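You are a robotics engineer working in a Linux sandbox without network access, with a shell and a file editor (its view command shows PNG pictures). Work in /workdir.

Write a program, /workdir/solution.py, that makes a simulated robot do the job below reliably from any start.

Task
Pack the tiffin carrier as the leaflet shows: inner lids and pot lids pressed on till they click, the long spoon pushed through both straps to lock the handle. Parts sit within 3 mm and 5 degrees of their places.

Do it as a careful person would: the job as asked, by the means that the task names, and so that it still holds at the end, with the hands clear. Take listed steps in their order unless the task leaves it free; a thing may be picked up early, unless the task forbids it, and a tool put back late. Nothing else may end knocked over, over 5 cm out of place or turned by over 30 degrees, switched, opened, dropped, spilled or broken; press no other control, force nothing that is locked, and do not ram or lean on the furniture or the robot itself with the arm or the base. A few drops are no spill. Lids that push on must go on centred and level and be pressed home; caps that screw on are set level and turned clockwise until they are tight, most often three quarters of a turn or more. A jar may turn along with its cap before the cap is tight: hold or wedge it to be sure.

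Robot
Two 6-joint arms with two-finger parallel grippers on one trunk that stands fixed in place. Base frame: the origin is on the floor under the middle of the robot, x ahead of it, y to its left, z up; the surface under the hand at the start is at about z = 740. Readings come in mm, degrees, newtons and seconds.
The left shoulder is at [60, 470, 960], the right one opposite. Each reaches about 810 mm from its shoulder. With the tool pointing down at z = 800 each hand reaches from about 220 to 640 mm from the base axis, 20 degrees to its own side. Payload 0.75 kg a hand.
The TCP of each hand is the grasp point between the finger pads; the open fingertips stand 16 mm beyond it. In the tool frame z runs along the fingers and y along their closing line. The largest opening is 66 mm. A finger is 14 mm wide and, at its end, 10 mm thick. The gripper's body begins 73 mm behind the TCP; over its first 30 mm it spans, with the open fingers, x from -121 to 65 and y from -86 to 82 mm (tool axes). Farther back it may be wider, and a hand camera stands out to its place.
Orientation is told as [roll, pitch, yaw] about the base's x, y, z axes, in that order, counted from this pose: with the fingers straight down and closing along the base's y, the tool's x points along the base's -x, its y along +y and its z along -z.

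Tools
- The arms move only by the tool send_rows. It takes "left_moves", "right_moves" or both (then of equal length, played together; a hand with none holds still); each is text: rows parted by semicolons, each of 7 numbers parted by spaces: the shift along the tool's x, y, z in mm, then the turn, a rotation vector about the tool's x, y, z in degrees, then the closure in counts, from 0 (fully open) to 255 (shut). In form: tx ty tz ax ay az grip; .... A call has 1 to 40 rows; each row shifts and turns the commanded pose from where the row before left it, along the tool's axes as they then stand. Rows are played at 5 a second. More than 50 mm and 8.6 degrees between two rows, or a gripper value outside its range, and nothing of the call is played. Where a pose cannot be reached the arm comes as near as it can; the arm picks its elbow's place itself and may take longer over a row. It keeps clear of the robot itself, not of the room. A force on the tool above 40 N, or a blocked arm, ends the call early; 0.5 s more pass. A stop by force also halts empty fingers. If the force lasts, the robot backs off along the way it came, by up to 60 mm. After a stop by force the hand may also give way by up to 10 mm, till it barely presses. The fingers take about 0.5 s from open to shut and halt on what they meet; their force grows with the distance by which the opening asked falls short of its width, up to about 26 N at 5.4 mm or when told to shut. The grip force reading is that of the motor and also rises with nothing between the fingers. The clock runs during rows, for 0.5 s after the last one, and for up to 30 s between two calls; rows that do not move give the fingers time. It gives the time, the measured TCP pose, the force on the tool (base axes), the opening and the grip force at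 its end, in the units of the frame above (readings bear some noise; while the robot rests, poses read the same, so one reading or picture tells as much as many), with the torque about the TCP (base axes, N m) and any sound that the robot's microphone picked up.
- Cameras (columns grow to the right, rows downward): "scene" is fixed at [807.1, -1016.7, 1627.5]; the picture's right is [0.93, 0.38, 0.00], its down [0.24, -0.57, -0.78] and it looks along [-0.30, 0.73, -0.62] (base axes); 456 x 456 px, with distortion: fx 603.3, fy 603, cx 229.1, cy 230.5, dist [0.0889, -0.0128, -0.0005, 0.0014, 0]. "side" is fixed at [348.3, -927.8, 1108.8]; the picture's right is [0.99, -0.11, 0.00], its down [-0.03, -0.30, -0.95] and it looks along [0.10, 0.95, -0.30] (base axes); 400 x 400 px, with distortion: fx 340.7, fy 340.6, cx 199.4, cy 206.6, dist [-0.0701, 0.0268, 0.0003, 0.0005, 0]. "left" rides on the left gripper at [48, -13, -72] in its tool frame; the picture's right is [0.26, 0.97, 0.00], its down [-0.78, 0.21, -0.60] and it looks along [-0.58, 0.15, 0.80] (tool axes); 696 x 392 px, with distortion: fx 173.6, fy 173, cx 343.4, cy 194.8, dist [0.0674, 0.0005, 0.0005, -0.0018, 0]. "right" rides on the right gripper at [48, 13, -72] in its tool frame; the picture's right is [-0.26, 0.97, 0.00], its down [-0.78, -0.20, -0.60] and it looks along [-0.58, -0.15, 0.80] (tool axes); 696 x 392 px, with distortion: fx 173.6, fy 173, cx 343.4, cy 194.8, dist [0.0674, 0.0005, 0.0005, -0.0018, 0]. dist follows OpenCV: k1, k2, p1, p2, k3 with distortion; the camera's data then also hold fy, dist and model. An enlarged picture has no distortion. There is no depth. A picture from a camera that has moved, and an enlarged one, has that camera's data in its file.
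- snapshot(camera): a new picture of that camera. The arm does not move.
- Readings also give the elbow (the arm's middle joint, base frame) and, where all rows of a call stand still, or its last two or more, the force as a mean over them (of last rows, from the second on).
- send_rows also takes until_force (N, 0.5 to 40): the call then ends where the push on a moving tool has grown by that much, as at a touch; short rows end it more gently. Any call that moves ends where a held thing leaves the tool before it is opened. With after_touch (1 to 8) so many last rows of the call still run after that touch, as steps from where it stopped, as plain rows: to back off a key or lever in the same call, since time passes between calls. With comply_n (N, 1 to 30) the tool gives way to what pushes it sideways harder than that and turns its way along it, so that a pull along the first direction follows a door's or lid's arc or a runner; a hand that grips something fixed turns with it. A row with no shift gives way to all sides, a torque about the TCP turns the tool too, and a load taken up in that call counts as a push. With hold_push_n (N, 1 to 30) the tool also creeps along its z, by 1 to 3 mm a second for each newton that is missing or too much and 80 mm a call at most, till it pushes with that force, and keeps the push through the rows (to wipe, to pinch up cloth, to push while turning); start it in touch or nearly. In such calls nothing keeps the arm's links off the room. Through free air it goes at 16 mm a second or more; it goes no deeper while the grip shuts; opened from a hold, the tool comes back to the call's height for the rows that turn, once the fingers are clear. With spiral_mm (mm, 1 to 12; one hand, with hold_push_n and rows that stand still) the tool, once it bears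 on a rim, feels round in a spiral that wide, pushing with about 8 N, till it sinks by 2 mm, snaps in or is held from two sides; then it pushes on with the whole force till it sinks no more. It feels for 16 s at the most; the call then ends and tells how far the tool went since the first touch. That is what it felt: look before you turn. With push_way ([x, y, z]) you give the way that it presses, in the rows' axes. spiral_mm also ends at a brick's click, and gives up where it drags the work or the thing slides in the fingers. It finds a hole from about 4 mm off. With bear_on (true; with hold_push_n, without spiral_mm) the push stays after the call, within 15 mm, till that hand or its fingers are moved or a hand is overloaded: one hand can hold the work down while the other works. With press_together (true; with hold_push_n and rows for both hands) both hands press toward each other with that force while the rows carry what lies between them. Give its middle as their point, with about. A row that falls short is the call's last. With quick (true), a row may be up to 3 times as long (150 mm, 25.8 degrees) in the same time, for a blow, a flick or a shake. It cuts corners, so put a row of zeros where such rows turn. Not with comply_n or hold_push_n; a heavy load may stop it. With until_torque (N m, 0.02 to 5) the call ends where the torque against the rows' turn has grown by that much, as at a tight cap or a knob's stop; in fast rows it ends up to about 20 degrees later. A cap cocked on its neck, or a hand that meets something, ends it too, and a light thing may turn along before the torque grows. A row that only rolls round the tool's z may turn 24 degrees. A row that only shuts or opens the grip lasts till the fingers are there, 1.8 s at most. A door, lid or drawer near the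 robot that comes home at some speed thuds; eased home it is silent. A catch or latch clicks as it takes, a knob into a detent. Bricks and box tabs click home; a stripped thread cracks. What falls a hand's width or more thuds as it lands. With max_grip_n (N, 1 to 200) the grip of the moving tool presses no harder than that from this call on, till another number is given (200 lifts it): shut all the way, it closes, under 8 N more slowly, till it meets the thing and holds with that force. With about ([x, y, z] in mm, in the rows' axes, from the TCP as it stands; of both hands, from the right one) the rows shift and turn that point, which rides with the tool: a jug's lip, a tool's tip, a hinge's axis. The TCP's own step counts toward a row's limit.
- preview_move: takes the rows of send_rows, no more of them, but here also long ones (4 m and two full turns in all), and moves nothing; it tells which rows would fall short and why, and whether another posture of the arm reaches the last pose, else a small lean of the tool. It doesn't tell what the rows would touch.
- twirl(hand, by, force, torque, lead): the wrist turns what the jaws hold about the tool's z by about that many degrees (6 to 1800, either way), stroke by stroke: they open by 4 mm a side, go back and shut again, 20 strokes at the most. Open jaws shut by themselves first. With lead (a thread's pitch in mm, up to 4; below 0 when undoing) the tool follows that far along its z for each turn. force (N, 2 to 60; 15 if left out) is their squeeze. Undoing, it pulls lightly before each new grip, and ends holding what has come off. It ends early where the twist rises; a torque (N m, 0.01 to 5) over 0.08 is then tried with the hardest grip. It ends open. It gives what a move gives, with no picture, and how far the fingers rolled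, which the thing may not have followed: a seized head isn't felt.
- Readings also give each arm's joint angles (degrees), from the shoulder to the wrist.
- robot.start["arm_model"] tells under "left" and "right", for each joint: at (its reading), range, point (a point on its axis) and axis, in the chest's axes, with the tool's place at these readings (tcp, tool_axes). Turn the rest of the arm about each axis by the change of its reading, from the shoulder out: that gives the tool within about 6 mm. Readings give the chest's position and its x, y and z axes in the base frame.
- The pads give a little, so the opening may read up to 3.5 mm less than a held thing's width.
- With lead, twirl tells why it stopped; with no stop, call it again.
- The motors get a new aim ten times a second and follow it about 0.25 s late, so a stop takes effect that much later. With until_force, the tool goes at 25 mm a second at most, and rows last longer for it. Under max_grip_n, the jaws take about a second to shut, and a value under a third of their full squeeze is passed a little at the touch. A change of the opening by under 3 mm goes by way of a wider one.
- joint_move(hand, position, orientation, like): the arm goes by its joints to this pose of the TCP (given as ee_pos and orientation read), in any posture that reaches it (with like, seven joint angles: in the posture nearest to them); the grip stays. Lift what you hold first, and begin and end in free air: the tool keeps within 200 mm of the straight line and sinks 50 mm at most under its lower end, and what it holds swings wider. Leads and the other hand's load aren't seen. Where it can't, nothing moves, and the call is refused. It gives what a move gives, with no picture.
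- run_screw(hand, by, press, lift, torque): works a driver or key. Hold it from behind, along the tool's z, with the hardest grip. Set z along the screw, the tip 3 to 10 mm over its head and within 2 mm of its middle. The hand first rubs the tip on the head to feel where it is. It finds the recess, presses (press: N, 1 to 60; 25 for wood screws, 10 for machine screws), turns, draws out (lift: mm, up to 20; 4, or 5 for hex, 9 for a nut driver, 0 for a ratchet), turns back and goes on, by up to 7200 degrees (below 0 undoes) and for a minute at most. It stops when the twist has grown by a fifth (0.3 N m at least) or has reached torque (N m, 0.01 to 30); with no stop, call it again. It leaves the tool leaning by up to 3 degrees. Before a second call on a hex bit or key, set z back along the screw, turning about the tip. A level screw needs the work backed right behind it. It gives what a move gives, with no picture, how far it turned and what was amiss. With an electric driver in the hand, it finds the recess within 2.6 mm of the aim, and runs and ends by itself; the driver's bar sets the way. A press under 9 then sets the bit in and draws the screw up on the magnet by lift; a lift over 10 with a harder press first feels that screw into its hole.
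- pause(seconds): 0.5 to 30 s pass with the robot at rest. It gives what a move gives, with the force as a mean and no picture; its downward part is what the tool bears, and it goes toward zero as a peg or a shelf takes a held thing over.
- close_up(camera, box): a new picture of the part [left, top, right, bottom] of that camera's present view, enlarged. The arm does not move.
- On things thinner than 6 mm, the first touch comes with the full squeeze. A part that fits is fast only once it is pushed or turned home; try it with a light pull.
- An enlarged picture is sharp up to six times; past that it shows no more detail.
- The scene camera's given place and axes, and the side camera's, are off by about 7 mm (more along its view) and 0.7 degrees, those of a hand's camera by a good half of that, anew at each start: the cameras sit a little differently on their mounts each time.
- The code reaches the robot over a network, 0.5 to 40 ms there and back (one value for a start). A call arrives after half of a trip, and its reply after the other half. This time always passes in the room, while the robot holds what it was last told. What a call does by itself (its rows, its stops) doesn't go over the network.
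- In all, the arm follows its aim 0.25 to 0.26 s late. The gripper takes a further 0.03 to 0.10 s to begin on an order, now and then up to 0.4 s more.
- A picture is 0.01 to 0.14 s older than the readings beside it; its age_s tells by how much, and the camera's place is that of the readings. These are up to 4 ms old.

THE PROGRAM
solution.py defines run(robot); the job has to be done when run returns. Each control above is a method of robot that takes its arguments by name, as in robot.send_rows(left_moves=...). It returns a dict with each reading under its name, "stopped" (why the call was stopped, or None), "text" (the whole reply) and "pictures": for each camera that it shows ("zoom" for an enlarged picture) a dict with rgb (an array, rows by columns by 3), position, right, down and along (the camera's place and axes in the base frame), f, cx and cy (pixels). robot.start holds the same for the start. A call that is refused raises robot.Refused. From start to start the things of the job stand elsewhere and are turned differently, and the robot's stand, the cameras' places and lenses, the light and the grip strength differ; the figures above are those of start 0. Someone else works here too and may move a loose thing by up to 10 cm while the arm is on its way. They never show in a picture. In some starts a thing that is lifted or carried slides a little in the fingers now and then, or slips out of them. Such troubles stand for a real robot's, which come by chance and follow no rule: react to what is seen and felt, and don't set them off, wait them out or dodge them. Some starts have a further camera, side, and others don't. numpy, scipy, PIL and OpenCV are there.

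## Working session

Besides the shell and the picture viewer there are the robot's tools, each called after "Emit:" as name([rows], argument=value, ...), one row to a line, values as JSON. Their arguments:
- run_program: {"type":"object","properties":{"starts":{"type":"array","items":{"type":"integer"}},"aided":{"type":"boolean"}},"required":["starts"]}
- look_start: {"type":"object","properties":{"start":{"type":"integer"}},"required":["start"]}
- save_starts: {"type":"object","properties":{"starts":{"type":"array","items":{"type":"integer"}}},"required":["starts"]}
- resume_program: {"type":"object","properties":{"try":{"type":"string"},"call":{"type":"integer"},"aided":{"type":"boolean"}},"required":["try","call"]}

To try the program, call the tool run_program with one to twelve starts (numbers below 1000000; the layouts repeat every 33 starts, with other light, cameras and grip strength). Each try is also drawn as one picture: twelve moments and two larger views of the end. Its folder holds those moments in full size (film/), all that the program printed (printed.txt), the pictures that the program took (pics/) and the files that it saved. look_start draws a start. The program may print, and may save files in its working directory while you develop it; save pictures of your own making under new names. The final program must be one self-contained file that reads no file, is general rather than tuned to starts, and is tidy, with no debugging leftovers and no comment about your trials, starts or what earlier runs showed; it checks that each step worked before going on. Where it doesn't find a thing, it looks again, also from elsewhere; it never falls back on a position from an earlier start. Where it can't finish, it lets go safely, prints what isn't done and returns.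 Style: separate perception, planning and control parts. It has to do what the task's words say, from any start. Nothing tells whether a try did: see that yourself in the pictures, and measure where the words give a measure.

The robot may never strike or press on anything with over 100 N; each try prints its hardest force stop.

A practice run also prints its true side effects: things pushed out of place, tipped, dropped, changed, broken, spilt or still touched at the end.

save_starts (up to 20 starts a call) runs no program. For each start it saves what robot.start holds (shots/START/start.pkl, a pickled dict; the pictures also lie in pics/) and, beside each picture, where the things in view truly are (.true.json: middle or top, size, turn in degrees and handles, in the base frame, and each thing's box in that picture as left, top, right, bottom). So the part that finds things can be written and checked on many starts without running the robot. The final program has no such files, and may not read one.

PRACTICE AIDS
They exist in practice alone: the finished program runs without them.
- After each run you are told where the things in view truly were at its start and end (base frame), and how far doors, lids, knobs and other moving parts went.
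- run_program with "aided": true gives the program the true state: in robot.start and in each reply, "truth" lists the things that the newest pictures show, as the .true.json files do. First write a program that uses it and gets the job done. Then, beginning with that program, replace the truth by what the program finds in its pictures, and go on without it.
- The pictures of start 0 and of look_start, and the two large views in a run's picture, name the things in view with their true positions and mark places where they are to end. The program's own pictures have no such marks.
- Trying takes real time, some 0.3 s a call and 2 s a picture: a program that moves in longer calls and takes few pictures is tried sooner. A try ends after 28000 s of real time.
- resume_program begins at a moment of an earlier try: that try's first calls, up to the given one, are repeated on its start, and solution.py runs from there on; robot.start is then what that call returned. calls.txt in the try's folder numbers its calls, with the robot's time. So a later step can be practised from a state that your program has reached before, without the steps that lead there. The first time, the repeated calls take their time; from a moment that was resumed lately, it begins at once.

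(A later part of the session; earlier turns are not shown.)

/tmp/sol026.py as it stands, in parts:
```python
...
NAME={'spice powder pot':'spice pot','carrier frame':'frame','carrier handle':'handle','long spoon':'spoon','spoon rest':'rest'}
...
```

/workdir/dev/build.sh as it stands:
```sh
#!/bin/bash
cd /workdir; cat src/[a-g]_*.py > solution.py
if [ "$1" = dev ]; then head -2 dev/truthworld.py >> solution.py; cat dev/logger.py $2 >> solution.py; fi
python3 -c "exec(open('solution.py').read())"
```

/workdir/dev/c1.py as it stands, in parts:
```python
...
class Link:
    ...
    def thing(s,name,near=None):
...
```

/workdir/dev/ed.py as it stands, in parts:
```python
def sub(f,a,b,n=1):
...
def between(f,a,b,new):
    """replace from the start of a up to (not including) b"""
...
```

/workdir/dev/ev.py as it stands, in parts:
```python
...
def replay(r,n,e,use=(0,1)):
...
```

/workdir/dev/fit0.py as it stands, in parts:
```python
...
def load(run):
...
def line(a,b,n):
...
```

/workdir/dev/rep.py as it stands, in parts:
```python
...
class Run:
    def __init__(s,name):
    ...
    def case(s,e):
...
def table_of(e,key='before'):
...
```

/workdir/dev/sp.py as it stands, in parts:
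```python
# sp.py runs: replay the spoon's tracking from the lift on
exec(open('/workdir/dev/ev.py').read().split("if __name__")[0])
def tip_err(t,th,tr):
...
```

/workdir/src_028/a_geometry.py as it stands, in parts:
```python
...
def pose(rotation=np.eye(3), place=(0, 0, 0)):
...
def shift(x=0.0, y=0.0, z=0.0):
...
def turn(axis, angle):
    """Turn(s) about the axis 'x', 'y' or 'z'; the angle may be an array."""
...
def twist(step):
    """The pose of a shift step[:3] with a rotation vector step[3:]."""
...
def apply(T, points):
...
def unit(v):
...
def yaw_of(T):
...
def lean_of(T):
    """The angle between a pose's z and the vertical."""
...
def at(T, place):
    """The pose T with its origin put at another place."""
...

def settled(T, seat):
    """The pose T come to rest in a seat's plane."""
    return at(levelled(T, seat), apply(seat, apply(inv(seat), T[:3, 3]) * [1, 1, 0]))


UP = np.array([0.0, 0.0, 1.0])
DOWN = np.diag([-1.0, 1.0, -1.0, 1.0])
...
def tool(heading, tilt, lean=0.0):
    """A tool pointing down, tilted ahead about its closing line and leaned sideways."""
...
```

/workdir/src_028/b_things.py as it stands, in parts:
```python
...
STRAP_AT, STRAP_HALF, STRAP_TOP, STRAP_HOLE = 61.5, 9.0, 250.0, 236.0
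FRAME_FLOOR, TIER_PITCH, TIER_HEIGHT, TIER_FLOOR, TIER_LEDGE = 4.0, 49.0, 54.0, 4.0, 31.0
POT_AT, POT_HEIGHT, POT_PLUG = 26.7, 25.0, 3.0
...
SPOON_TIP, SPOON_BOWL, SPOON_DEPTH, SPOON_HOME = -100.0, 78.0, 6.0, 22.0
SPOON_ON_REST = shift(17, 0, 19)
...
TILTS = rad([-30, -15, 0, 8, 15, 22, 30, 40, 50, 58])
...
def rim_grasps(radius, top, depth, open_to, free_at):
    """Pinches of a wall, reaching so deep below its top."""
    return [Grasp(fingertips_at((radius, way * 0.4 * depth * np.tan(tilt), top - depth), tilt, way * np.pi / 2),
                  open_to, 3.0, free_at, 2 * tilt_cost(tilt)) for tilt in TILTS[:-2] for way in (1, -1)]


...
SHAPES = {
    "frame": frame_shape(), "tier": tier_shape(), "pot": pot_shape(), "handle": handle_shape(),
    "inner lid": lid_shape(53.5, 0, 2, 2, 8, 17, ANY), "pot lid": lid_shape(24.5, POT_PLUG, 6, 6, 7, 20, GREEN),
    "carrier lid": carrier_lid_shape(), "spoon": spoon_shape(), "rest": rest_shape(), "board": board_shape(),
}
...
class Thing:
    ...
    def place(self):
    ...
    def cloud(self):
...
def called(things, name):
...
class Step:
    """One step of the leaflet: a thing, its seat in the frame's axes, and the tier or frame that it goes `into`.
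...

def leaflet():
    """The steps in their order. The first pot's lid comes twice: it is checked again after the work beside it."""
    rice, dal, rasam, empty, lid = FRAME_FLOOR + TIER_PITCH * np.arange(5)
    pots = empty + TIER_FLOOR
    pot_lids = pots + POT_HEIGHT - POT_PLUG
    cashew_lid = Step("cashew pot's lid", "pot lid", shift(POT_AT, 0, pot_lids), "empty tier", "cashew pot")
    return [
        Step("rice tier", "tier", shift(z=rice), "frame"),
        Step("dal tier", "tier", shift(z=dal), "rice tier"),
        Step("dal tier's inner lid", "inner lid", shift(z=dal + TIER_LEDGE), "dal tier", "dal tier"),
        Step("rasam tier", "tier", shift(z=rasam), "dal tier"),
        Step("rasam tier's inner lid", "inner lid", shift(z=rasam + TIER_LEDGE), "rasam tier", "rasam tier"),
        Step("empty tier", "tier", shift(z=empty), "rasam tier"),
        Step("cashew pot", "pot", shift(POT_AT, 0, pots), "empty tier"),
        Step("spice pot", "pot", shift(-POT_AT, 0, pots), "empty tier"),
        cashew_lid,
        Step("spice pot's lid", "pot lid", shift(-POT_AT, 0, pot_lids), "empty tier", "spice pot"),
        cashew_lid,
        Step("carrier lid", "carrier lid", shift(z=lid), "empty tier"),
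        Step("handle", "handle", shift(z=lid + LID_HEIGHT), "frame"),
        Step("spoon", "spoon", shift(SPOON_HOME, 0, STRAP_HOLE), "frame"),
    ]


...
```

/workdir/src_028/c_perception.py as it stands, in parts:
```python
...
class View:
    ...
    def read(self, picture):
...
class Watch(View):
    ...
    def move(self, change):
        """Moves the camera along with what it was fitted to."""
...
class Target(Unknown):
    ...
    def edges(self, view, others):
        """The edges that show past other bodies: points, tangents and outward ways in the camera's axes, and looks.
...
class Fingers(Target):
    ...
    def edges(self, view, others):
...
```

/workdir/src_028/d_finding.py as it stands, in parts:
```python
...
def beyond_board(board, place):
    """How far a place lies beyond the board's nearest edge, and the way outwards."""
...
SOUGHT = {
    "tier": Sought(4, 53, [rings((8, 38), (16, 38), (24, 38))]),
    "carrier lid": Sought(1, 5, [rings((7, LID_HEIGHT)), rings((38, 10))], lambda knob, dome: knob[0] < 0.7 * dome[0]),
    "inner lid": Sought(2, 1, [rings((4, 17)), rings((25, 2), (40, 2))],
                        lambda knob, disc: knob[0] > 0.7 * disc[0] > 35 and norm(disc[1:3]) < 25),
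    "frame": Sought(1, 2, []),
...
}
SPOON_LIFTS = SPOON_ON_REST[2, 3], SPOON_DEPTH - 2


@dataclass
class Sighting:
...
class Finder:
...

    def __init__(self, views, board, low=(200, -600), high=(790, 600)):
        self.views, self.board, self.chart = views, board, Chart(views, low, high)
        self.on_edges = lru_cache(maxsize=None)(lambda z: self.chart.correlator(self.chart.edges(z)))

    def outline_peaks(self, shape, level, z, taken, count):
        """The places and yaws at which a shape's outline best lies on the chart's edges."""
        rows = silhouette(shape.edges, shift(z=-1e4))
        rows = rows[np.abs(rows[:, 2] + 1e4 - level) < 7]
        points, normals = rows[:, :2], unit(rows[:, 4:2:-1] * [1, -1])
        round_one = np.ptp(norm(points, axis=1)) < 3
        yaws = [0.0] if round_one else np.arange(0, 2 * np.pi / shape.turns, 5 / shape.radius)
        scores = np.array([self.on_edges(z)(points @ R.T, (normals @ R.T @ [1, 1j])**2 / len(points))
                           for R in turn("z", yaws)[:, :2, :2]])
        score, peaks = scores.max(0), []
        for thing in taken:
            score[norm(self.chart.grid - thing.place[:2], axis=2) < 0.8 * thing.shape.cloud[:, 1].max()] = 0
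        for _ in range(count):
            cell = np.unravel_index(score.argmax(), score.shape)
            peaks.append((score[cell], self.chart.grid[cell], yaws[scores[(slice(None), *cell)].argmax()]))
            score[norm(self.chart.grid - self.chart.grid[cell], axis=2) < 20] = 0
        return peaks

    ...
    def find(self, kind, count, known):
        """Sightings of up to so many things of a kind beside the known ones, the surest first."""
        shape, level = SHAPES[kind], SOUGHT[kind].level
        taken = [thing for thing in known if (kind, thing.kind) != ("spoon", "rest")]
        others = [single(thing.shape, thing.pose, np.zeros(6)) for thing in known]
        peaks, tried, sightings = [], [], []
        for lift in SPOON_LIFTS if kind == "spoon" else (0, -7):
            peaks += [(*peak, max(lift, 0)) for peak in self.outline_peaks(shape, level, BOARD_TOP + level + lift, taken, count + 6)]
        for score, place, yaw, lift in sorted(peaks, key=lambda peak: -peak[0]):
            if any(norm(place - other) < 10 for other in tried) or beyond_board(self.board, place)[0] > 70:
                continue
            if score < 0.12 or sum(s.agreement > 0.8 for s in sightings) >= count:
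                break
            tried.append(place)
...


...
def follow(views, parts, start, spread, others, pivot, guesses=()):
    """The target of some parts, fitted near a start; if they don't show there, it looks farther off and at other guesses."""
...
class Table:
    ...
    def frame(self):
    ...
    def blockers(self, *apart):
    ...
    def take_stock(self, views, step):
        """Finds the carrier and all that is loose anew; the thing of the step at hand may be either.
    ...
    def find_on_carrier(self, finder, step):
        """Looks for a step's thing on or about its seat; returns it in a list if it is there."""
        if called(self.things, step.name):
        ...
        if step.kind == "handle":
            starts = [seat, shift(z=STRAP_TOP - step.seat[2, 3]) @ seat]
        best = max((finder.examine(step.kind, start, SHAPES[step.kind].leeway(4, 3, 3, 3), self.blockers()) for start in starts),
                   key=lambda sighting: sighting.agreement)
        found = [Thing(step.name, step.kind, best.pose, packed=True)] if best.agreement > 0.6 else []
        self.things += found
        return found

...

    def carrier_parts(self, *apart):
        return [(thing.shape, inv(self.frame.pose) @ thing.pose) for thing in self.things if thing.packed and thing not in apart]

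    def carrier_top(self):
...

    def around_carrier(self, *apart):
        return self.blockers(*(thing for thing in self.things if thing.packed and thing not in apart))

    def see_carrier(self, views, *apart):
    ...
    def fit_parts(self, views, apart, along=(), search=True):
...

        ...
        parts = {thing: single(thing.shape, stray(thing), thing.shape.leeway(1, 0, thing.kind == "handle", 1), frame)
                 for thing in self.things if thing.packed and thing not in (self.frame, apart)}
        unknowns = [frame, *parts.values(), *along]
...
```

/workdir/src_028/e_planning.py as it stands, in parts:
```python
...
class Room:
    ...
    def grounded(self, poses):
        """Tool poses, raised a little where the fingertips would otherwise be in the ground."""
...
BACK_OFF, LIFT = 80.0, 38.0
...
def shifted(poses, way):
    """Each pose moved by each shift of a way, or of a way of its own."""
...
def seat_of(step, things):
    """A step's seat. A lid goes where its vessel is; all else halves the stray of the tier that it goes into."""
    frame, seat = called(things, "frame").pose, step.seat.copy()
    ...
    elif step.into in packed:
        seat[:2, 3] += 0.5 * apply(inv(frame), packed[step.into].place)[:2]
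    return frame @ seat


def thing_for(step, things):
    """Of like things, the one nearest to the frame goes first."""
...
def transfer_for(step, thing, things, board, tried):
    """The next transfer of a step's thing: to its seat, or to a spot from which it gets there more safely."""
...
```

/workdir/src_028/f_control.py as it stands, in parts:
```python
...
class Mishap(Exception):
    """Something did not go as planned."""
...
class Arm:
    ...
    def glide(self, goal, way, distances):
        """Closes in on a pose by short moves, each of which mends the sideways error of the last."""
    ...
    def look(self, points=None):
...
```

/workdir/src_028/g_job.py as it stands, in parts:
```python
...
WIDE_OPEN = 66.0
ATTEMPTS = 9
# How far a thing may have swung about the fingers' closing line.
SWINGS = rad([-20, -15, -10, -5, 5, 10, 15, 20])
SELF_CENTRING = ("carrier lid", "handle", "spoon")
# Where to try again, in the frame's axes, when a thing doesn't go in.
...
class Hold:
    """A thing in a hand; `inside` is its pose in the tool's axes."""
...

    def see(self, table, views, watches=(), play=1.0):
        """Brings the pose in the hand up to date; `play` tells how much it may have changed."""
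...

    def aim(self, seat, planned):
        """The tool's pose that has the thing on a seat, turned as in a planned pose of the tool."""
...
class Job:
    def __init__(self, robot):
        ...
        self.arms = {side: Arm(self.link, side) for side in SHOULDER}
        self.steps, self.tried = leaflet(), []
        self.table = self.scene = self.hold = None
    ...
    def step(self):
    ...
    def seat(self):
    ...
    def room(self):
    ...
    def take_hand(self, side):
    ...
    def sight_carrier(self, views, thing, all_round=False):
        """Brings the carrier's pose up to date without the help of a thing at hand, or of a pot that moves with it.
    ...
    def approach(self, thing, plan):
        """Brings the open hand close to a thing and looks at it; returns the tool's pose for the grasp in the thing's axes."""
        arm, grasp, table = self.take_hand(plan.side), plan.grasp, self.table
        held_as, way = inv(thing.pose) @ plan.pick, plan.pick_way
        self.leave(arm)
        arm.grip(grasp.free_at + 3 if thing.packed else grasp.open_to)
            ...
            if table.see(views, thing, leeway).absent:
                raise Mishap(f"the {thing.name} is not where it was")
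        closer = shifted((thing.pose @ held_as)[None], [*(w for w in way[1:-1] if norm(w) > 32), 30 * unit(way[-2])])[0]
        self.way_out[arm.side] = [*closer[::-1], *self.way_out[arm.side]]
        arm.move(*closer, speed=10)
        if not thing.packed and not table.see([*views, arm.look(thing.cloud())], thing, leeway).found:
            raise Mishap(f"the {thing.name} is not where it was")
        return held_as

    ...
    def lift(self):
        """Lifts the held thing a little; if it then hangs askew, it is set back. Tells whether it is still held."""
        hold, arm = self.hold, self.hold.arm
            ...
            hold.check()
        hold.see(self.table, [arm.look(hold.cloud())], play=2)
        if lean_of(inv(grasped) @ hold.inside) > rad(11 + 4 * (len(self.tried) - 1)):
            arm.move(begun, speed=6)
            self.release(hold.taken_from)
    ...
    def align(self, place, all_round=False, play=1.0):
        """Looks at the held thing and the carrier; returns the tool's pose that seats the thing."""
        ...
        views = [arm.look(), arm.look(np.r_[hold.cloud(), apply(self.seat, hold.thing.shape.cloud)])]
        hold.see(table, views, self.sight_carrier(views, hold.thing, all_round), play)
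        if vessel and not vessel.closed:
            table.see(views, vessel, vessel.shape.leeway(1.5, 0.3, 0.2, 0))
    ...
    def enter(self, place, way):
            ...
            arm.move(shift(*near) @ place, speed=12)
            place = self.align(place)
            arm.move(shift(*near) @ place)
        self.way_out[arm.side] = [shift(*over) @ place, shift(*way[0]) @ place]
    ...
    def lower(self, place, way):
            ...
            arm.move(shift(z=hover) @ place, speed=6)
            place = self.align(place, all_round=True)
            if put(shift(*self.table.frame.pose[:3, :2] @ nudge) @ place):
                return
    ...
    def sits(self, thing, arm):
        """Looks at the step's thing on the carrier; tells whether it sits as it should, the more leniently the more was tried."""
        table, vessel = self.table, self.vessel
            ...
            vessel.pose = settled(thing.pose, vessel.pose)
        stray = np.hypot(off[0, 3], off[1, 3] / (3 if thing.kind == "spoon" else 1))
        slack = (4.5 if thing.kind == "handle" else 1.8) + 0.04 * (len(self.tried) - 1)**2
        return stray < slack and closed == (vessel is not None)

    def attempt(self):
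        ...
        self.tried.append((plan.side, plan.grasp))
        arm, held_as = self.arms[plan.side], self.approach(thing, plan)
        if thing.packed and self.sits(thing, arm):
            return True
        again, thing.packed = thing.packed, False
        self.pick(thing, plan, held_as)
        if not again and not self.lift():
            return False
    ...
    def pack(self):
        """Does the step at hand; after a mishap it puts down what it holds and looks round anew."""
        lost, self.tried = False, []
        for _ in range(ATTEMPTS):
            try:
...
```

```bash
cd /workdir; cat > /tmp/e1.py <<'E'
exec(open('/workdir/dev/ed.py').read())
# 1: follow the thing without its slant
sub('a','''def settled(T, seat):''','''def followed(T, was, now):
    """The pose T, shifted along with a thing and turned about the vertical as that is."""
    return at(turn("z", yaw_of(now) - yaw_of(was)) @ T, (now @ inv(was) @ T)[:3, 3])


def settled(T, seat):''')
sub('g','''        """Brings the open hand close to a thing and looks at it; returns the tool's pose for the grasp in the thing's axes."""
        arm, grasp, table = self.take_hand(plan.side), plan.grasp, self.table
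        held_as, way = inv(thing.pose) @ plan.pick, plan.pick_way
''','''        """Brings the open hand close to a thing and looks at it."""
        arm, grasp, way, table = self.take_hand(plan.side), plan.grasp, plan.pick_way, self.table
        planned = thing.pose
''')
sub('g','''        closer = shifted((thing.pose @ held_as)[None], [''','''        closer = shifted(followed(plan.pick, planned, thing.pose)[None], [''')
sub('g','''            raise Mishap(f"the {thing.name} is not where it was")
        return held_as

    def pick(self, thing, plan, held_as):
        arm = self.arms[plan.side]
        arm.glide(self.room().grounded((thing.pose @ held_as)[None])[0], unit(plan.pick_way[-2]), (22, 14, 8, 4, 0))
''','''            raise Mishap(f"the {thing.name} is not where it was")

    def pick(self, thing, plan, planned):
        """Grasps a thing, which had the `planned` pose when the plan was made."""
        arm, grasping = self.arms[plan.side], followed(plan.pick, planned, thing.pose)
        arm.glide(self.room().grounded(grasping[None])[0], unit(plan.pick_way[-2]), (22, 14, 8, 4, 0))
''')
sub('g','''        arm, held_as = self.arms[plan.side], self.approach(thing, plan)
''','''        arm, planned = self.arms[plan.side], thing.pose
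        self.approach(thing, plan)
''')
sub('g','self.pick(thing, plan, held_as)','self.pick(thing, plan, planned)')
# 2
sub('g','''            place = self.align(place)
            arm.move(shift(*near) @ place)''','''            place = self.align(place, all_round=True)
            arm.move(shift(*near) @ place)''')
# 3
sub('g','''# How far a thing may have swung about the fingers' closing line.
SWINGS = rad([-20, -15, -10, -5, 5, 10, 15, 20])
''','''SWINGS = rad([5, 10, 15, 20])
''')
between('g','''    def see(self, table, views, watches=(), play=1.0):''','''    def aim(self''','''    def slips(self, hand):
        """Poses into which the thing may have swung about the fingers' closing line, or drooped and slid by its weight."""
        pinch = apply(hand, [0, 0, 8])
        droop = unit(np.cross(UP, self.thing.place - pinch))
        return [twist(np.r_[pinch - slide * UP, angle * axis]) @ shift(*-pinch) @ self.thing.pose
                for axis, slide in ((hand[:3, 1], 0), (-hand[:3, 1], 0), (droop, 0), (droop, 5)) for angle in SWINGS]

    def see(self, table, views, watches=(), play=1.0):
        """Brings the pose in the hand up to date, given the `play` that it has there; tells whether that pose holds."""
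        hand, spread = views[-1].tool(), np.repeat([1.5 * min(play, 1), 2 * play], 3)
        self.thing.pose = hand @ self.inside
        target = table.see(views, self.thing, spread, inv(self.inside)[:3, 3], watches, self.slips(hand) if play else ())
        self.inside = inv(hand) @ self.thing.pose
        return not (play and target.absent)

''')
sub('g','''        """Lifts the held thing a little; if it then hangs askew, it is set back. Tells whether it is still held."""''',
'''        """Lifts the held thing a little, and sets it back if it doesn't rise or hangs askew; tells whether it is still held."""''')
sub('g','''        hold.see(self.table, [arm.look(hold.cloud())], play=2)
        if lean_of(inv(grasped) @ hold.inside) > rad(11 + 4 * (len(self.tried) - 1)):
''','''        risen = hold.see(self.table, [arm.look(hold.cloud())], play=2) and arm.pose[2, 3] > begun[2, 3] + LIFT / 2
        if not risen or lean_of(inv(grasped) @ hold.inside) > rad(11 + 4 * (len(self.tried) - 1)):
''')
sub('g','''        hold.see(table, views, self.sight_carrier(views, hold.thing, all_round), play)
''','''        if not hold.see(table, views, self.sight_carrier(views, hold.thing, all_round), play):
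            raise Mishap(f"the {hold.thing.name} does not show as it was held")
''')
E
python3 /tmp/e1.py; cat > /tmp/t2.py <<'E'
exec(open('/workdir/dev/rep.py').read())
r=Run('028_start1')
for n,e in r.follow:
    if n in(196,199) and len(e['parts'])==1 and e['parts'][0][0]=='tier':
        views,parts,others=r.case(e); h=Hold.__new__(Hold); h.thing=Thing('t','tier',e['start']); t0=time.time()
        t=follow(views,parts,e['start'],e['spread'],others,e['pivot'],h.slips(views[-1].tool()))
        tr=[x for v in views for x in v.truth if x['name']=='dal tier'][0]
        print(n,t.seen,t.agreement,apply(t.pose(),[0,0,27]),deg(lean_of(t.pose())),'start',apply(e['start'],[0,0,27]),tr['centre'],tr.get('tilt'),time.time()-t0)
E
python3 /tmp/t2.py
```

```text
196 128 0.9375 [344.  120.2 850.8] 12.172260014756224 start [345.6 113.1 867.7] [343.0, 114.0, 848.0] 12 3.1739919185638428
199 126 0.9365079365079365 [436.3 134.1 844.8] 10.145045835128322 start [437.3 128.4 859.4] [436.0, 126.0, 843.0] 10 3.1439473628997803
```

```bash
cd /workdir; cat > /tmp/e2.py <<'E'
exec(open('/workdir/dev/ed.py').read())
sub('d','''    def carrier_parts(self, *apart):
        return [(thing.shape, inv(self.frame.pose) @ thing.pose) for thing in self.things if thing.packed and thing not in apart]
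''','''    def carrier(self, *apart):
        """The packed things by which the carrier is seen; the inner lids lie too deep for that."""
        return [thing for thing in self.things if thing.packed and thing.kind != "inner lid" and thing not in apart]

    def carrier_parts(self, *apart):
        return [(thing.shape, inv(self.frame.pose) @ thing.pose) for thing in self.carrier(*apart)]
''')
sub('d','''    def around_carrier(self, *apart):
        return self.blockers(*(thing for thing in self.things if thing.packed and thing not in apart))
''','''    def around_carrier(self, *apart):
        return self.blockers(*self.carrier(*apart))
''')
sub('d','''                 for thing in self.things if thing.packed and thing not in (self.frame, apart)}''','''                 for thing in self.carrier(self.frame, apart)}''')
E
cp -r src /tmp/src_a; cat > /tmp/t3.py <<'E'
__name__='x'
exec(open('/workdir/dev/ev.py').read())
from multiprocessing import Pool
def job(name):
    r=Run(name); return [replay(r,n,e) for n,e in r.round if e['step'] in('rasam tier','empty tier')]
rows=sum(map(job,sys.argv[1:]),[]); pickle.dump(rows,open('/tmp/ev_%s.pkl'%sys.argv[1],'wb'))
E
python3 /tmp/e2.py; export OMP_NUM_THREADS=1; (python3 /tmp/t3.py 028_start13 028_start14 028_start15 028_start17 028_start20 & python3 /tmp/t3.py 028_start21 028_start30 028_start6 028_start8 028_start11; wait); python3 - <<'E'
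import pickle,numpy as np
np.set_printoptions(precision=2,suppress=True)
R=pickle.load(open('/tmp/ev_028_start13.pkl','rb'))+pickle.load(open('/tmp/ev_028_start21.pkl','rb'))
for w in('hover','look'):
    for k in('logged','new'):
        v=np.array([r[k] for r in R if r['what']==w]); print(w,k,len(v),np.nanmean(v,0),np.nanstd(v,0),np.nanmax(np.abs(v),0))
E
```

```text
hover logged 20 [ 0.22  0.07  0.88 -0.2 ] [0.46 0.35 0.48 1.2 ] [1.44 0.81 2.25 2.55]
hover new 20 [ 0.25  0.07  0.89 -0.18] [0.45 0.36 0.48 1.14] [1.43 0.81 2.22 2.48]
look logged 20 [ 0.04  0.09  0.76 -0.11] [0.42 0.46 0.34 0.86] [0.8  1.02 1.5  1.79]
look new 20 [0.   0.08 0.74 0.04] [0.43 0.45 0.35 0.92] [0.82 0.99 1.39 1.69]
```

```bash
cd /workdir; cat > /tmp/e3.py <<'E'
exec(open('/workdir/dev/ed.py').read())
sub('e','''    """A step's seat. A lid goes where its vessel is; all else halves the stray of the tier that it goes into."""''',
'''    """A step's seat. A lid goes where its vessel is; all else shares a little of the stray of the tier that it goes into."""''')
sub('e','''        seat[:2, 3] += 0.5 * apply(inv(frame), packed[step.into].place)[:2]
    return frame @ seat
''','''        seat[:2, 3] += 0.3 * apply(inv(frame), packed[step.into].place)[:2]
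    return frame @ seat


def stray_of(step, things):
    """How far a step's thing is beside its place in the frame or, less strictly, in the tier; the holes guide the spoon."""
    thing, tier = (apply(inv(called(things, "frame").pose), called(things, name).place)[:2] for name in (step.name, step.into))
    off = (thing - step.seat[:2, 3]) / [1, 3 if step.kind == "spoon" else 1]
    return max(norm(off), norm(off - tier) - 0.5)
''')
between('b','def leaflet():','''        Step("empty tier"''','''def leaflet():
    """The steps in their order. One that comes twice is checked again after a lid was pressed on in it or beside it."""
    rice, dal, rasam, empty, lid = FRAME_FLOOR + TIER_PITCH * np.arange(5)
    pots = empty + TIER_FLOOR
    pot_lids = pots + POT_HEIGHT - POT_PLUG
    dal_tier = Step("dal tier", "tier", shift(z=dal), "rice tier")
    rasam_tier = Step("rasam tier", "tier", shift(z=rasam), "dal tier")
    cashew_lid = Step("cashew pot's lid", "pot lid", shift(POT_AT, 0, pot_lids), "empty tier", "cashew pot")
    return [
        Step("rice tier", "tier", shift(z=rice), "frame"),
        dal_tier,
        Step("dal tier's inner lid", "inner lid", shift(z=dal + TIER_LEDGE), "dal tier", "dal tier"),
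        dal_tier,
        rasam_tier,
        Step("rasam tier's inner lid", "inner lid", shift(z=rasam + TIER_LEDGE), "rasam tier", "rasam tier"),
        rasam_tier,
''')
sub('g','''        stray = np.hypot(off[0, 3], off[1, 3] / (3 if thing.kind == "spoon" else 1))
        slack = (4.5 if thing.kind == "handle" else 1.8) + 0.04 * (len(self.tried) - 1)**2
        return stray < slack and closed == (vessel is not None)
''','''        slack = (4.5 if thing.kind == "handle" else 1.6) + 0.12 * self.reseated**2
        return stray_of(self.step, table.things) < slack and closed == (vessel is not None)
''')
sub('g','''the more leniently the more was tried."""''','''more leniently each time."""''')
sub('g','''        again, thing.packed = thing.packed, False
''','''        again, thing.packed = thing.packed, False
        self.reseated += again
''')
sub('g','''        lost, self.tried = False, []
''','''        lost, self.tried, self.reseated = False, [], 0
        thing = called(self.table.things, self.step.name)
        if thing and thing.closed and stray_of(self.step, self.table.things) < 2.2:
            return True
''')
sub('g','self.steps, self.tried = leaflet(), []','self.steps, self.tried, self.reseated = leaflet(), [], 0')
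sub('g','ATTEMPTS = 9','ATTEMPTS = 12')
# survey reaches farther
sub('d','def __init__(self, views, board, low=(200, -600), high=(790, 600)):','def __init__(self, views, board, low=(200, -640), high=(830, 640)):')
sub('d','beyond_board(self.board, place)[0] > 70','beyond_board(self.board, place)[0] > 125')
sub('b','for tilt in TILTS[:-2] for way in (1, -1)]','for tilt in TILTS for way in (1, -1)]')
sub('d','''        """Looks for a step's thing on or about its seat; returns it in a list if it is there."""''','''        """Looks for a step's thing on its seat, askew in it or beside it; returns it in a list if it is there."""''')
sub('d','''            starts = [seat, shift(z=STRAP_TOP - step.seat[2, 3]) @ seat]
''','''            starts = [seat, shift(z=STRAP_TOP - step.seat[2, 3]) @ seat]
        elif step.kind != "spoon":
            level, lying = SOUGHT[step.kind].level, seat[2, 3] + ASIDE[step.kind]
            peaks = finder.outline_peaks(SHAPES[step.kind], level, lying + level, [], 2, near=seat[:2, 3])
            starts += [shift(*place, lying) for _, place, _ in peaks]
''')
sub('d','''SPOON_LIFTS = SPOON_ON_REST[2, 3], SPOON_DEPTH - 2
''','''SPOON_LIFTS = SPOON_ON_REST[2, 3], SPOON_DEPTH - 2
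# How far over its seat a thing lies that has come down on the carrier beside it.
ASIDE = {"tier": 5, "carrier lid": 5, "inner lid": TIER_HEIGHT - TIER_LEDGE, "pot": 0, "pot lid": POT_PLUG - POT_HEIGHT}
''')
sub('d','''    def outline_peaks(self, shape, level, z, taken, count):
        """The places and yaws at which a shape's outline best lies on the chart's edges."""''','''    def outline_peaks(self, shape, level, z, taken, count, near=None):
        """The places and yaws at which a shape's outline best lies on the chart's edges, anywhere or `near` a place."""''')
sub('d','''        score, peaks = scores.max(0), []
''','''        score, peaks = scores.max(0), []
        if near is not None:
            score[norm(self.chart.grid - near, axis=2) > 60] = 0
''')
E
python3 /tmp/e3.py; grep -n "stock\|MISHAP\|survey" runs/028_start1/log.txt | cut -c1-150; cat dev/ed.py; python3 - <<'E'
exec(open('/workdir/dev/rep.py').read())
for s in ('028_start1','028_start5'):
    r=Run(s); print([(n,e['step'],len(e['views'])) for n,e in r.stock])
E
```

```text
1:[37 67] survey missing [] board (511.7 127.5) l(0.1 0.1 0.4 1.9 0.3 0.9)(-3.5 0.6 -2.0) r(-0.2 -0.0 -0.3 2.2 -1.6 1.5)(-6.8 4.8 3.8)
5:[49 117]    grasp: seen-survey (0.8 -1.5 1.0) tool err (-1.8 -0.5 0.9) width 2.7 157/93 282/90
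11:[53 125]    MISHAP stopped in row 5 (right hand): the arm was blocked; the commanded pose is now the measured one  q (42.7 54.9 57.4 2.2 33.7 -9.6)
16:[98 200] survey missing [] board (511.7 127.5) l(0.1 0.1 0.4 1.9 0.3 0.9)(-3.5 0.6 -2.0) r(-0.2 -0.0 -0.3 2.2 -1.6 1.5)(-6.8 4.8 3.8)
20:[109 239]    grasp: seen-survey (0.7 -0.8 0.1) tool err (-1.9 -0.4 0.2) width 3.4 65/84 1737/81 145/98 261/95
37:[166 319]    grasp: seen-survey (-0.1 -0.1 1.5) tool err (-0.3 1.1 -0.1) width 26.5 160/92 303/91
45:[190 349]    grasp: seen-survey (-0.8 0.7 0.8) tool err (-1.9 -1.6 0.4) width 3.1 88/97 122/97 214/93
51:[200 368]    MISHAP stopped in row 5 (left hand): the held thing left the tool; the commanded pose is now the measured one  q (-60.0 24.0 98.3 45.2
52:[307 599] survey missing ['tier'] board (511.7 127.5) l(0.1 0.1 0.4 1.9 0.3 0.9)(-3.5 0.6 -2.0) r(-0.2 -0.0 -0.3 2.2 -1.6 1.5)(-6.8 4.8 3.8)
54:[307 599]    MISHAP the dal tier was not found 2574/60 5373/60 4252/61
55:[409 838] survey missing ['tier'] board (511.7 127.5) l(0.1 0.1 0.4 1.9 0.3 0.9)(-3.5 0.6 -2.0) r(-0.2 -0.0 -0.3 2.2 -1.6 1.5)(-6.8 4.8 3.8)
57:[409 838]    MISHAP the dal tier was not found 2567/60 5381/60 4255/61
58:[511 1095] survey missing ['tier'] board (511.7 127.5) l(0.1 0.1 0.4 1.9 0.3 0.9)(-3.5 0.6 -2.0) r(-0.2 -0.0 -0.3 2.2 -1.6 1.5)(-6.8 4.8 3.8)
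60:[511 1095]    MISHAP the dal tier was not found FAIL2560/59 5364/60 4261/61
61:[613 1339] survey missing ['tier'] board (511.7 127.5) l(0.1 0.1 0.4 1.9 0.3 0.9)(-3.5 0.6 -2.0) r(-0.2 -0.0 -0.3 2.2 -1.6 1.5)(-6.8 4.8 3.8)
63:[613 1339]    MISHAP the dal tier was not found 2580/60 5376/61 4252/63
64:[715 1596] survey missing ['tier'] board (511.7 127.5) l(0.1 0.1 0.4 1.9 0.3 0.9)(-3.5 0.6 -2.0) r(-0.2 -0.0 -0.3 2.2 -1.6 1.5)(-6.8 4.8 3.8)
66:[715 1596]    MISHAP the dal tier was not found 2597/60 5396/61 4257/62
67:[817 1852] survey missing ['tier'] board (511.7 127.5) l(0.1 0.1 0.4 1.9 0.3 0.9)(-3.5 0.6 -2.0) r(-0.2 -0.0 -0.3 2.2 -1.6 1.5)(-6.8 4.8 3.8)
69:[817 1852]    MISHAP the dal tier was not found 2593/60 5390/60 4251/61
def sub(f,a,b,n=1):
    f={'a':'a_geometry','b':'b_things','c':'c_perception','d':'d_finding','e':'e_planning','f':'f_control','g':'g_job'}.get(f,f)
    f='/workdir/src/%s.py'%f if '/' not in f else '/workdir/'+f
    s=open(f).read(); assert a in s,(f,a); open(f,'w').write(s.replace(a,b,n))
def between(f,a,b,new):
    """replace from the start of a up to (not including) b"""
    f={'a':'a_geometry','b':'b_things','c':'c_perception','d':'d_finding','e':'e_planning','f':'f_control','g':'g_job'}.get(f,f)
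    f='/workdir/src/%s.py'%f if '/' not in f else '/workdir/'+f
    s=open(f).read(); i=s.index(a); j=s.index(b,i+1) if b else len(s); open(f,'w').write(s[:i]+new+s[j:])
[(36, 'rice tier', 16), (98, 'rice tier', 16), (239, 'dal tier', 16), (273, 'dal tier', 32), (307, 'dal tier', 32), (341, 'dal tier', 16), (375, 'dal tier', 32), (409, 'dal tier', 32), (443, 'dal tier', 16), (477, 'dal tier', 32), (511, 'dal tier', 32), (545, 'dal tier', 16), (579, 'dal tier', 32), (613, 'dal tier', 32), (647, 'dal tier', 16), (681, 'dal tier', 32), (715, 'dal tier', 32), (749, 'dal tier', 16), (783, 'dal tier', 32), (817, 'dal tier', 32)]
[(36, 'rice tier', 16), (122, 'dal tier', 16), (156, 'dal tier', 32), (190, 'dal tier', 32), (224, 'dal tier', 16), (258, 'dal tier', 32), (292, 'dal tier', 32), (326, 'dal tier', 16), (360, 'dal tier', 32), (394, 'dal tier', 32), (428, 'dal tier', 16), (462, 'dal tier', 32), (496, 'dal tier', 32), (530, 'dal tier', 16), (564, 'dal tier', 32), (598, 'dal tier', 32), (632, 'dal tier', 16), (666, 'dal tier', 32), (700, 'dal tier', 32), (734, 'dal tier', 16), (768, 'dal tier', 32), (802, 'dal tier', 32)]
```

```bash
cd /workdir; cat > /tmp/t4.py <<'E'
exec(open('/workdir/dev/rep.py').read())
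for s,nn in eval(sys.argv[1]):
    r=Run(s)
    for n,e in r.stock:
        if n==nn or nn is None:
            t=table_of(e); step=[x for x in leaflet() if x.name==e['step']][0]; views=r.views(e['views']); t0=time.time()
            miss=t.take_stock(views,step); print(s,n,step.name,'missing',miss,'%.0fs'%(time.time()-t0))
            th=called(t.things,step.name) or thing_for(step,t.things)
            if th:
                print('  ',th.name,th.place,deg(lean_of(th.pose)),th.packed,{(x['name'],tuple(x['centre'])) for v in views for x in v.truth or [] if NAME.get(x['name'],x['name']) in(th.name,th.kind)})
                t0=time.time(); tr=transfer_for(step,th,t.things,t.board,[]); p=tr.plan; print('   plan',p.side,p.rating,tr.spot is not None,p.side and deg(lean_of(p.pick@DOWN)),'%.0fs'%(time.time()-t0))
E
export OMP_NUM_THREADS=1; python3 /tmp/t4.py "[('028_start1',239),('028_start1',98)]" & python3 /tmp/t4.py "[('028_start5',122),('028_start5',36)]"; wait
```

```text
028_start1 239 dal tier missing [] 29s
   dal tier [436.5 127.2 808.4] 0.31746207598374815 True {('dal tier', (435.0, 120.0, 835.0))}
   plan left 32.38535525238509 False 0.31746207598374815 4s
028_start1 98 rice tier missing [] 19s
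   rice tier [582.4 -92.9 751.1] 0.7161951554257971 False {('rice tier', (578.0, -101.0, 777.0))}
   plan right 6.030818917695388 False 50.07545767255027 3s
028_start5 122 dal tier missing [] 22s
   dal tier [795.1 192.  738.3] 1.2508676753643553 False {('dal tier', (793.0, 201.0, 767.0))}
   plan None -99.0 False None 0s
028_start5 36 rice tier missing [] 35s
   rice tier [596.9 -96.6 752. ] 1.2623043340783608 False {('rice tier', (600.0, -90.0, 777.0))}
   plan right 19.386981743658854 False 39.92621228427531 1s
```

```bash
cd /workdir; dev/build.sh dev; df -h /workdir | tail -1
```

```text
/dev/vda        252G  3.0G   79G   4% /
```

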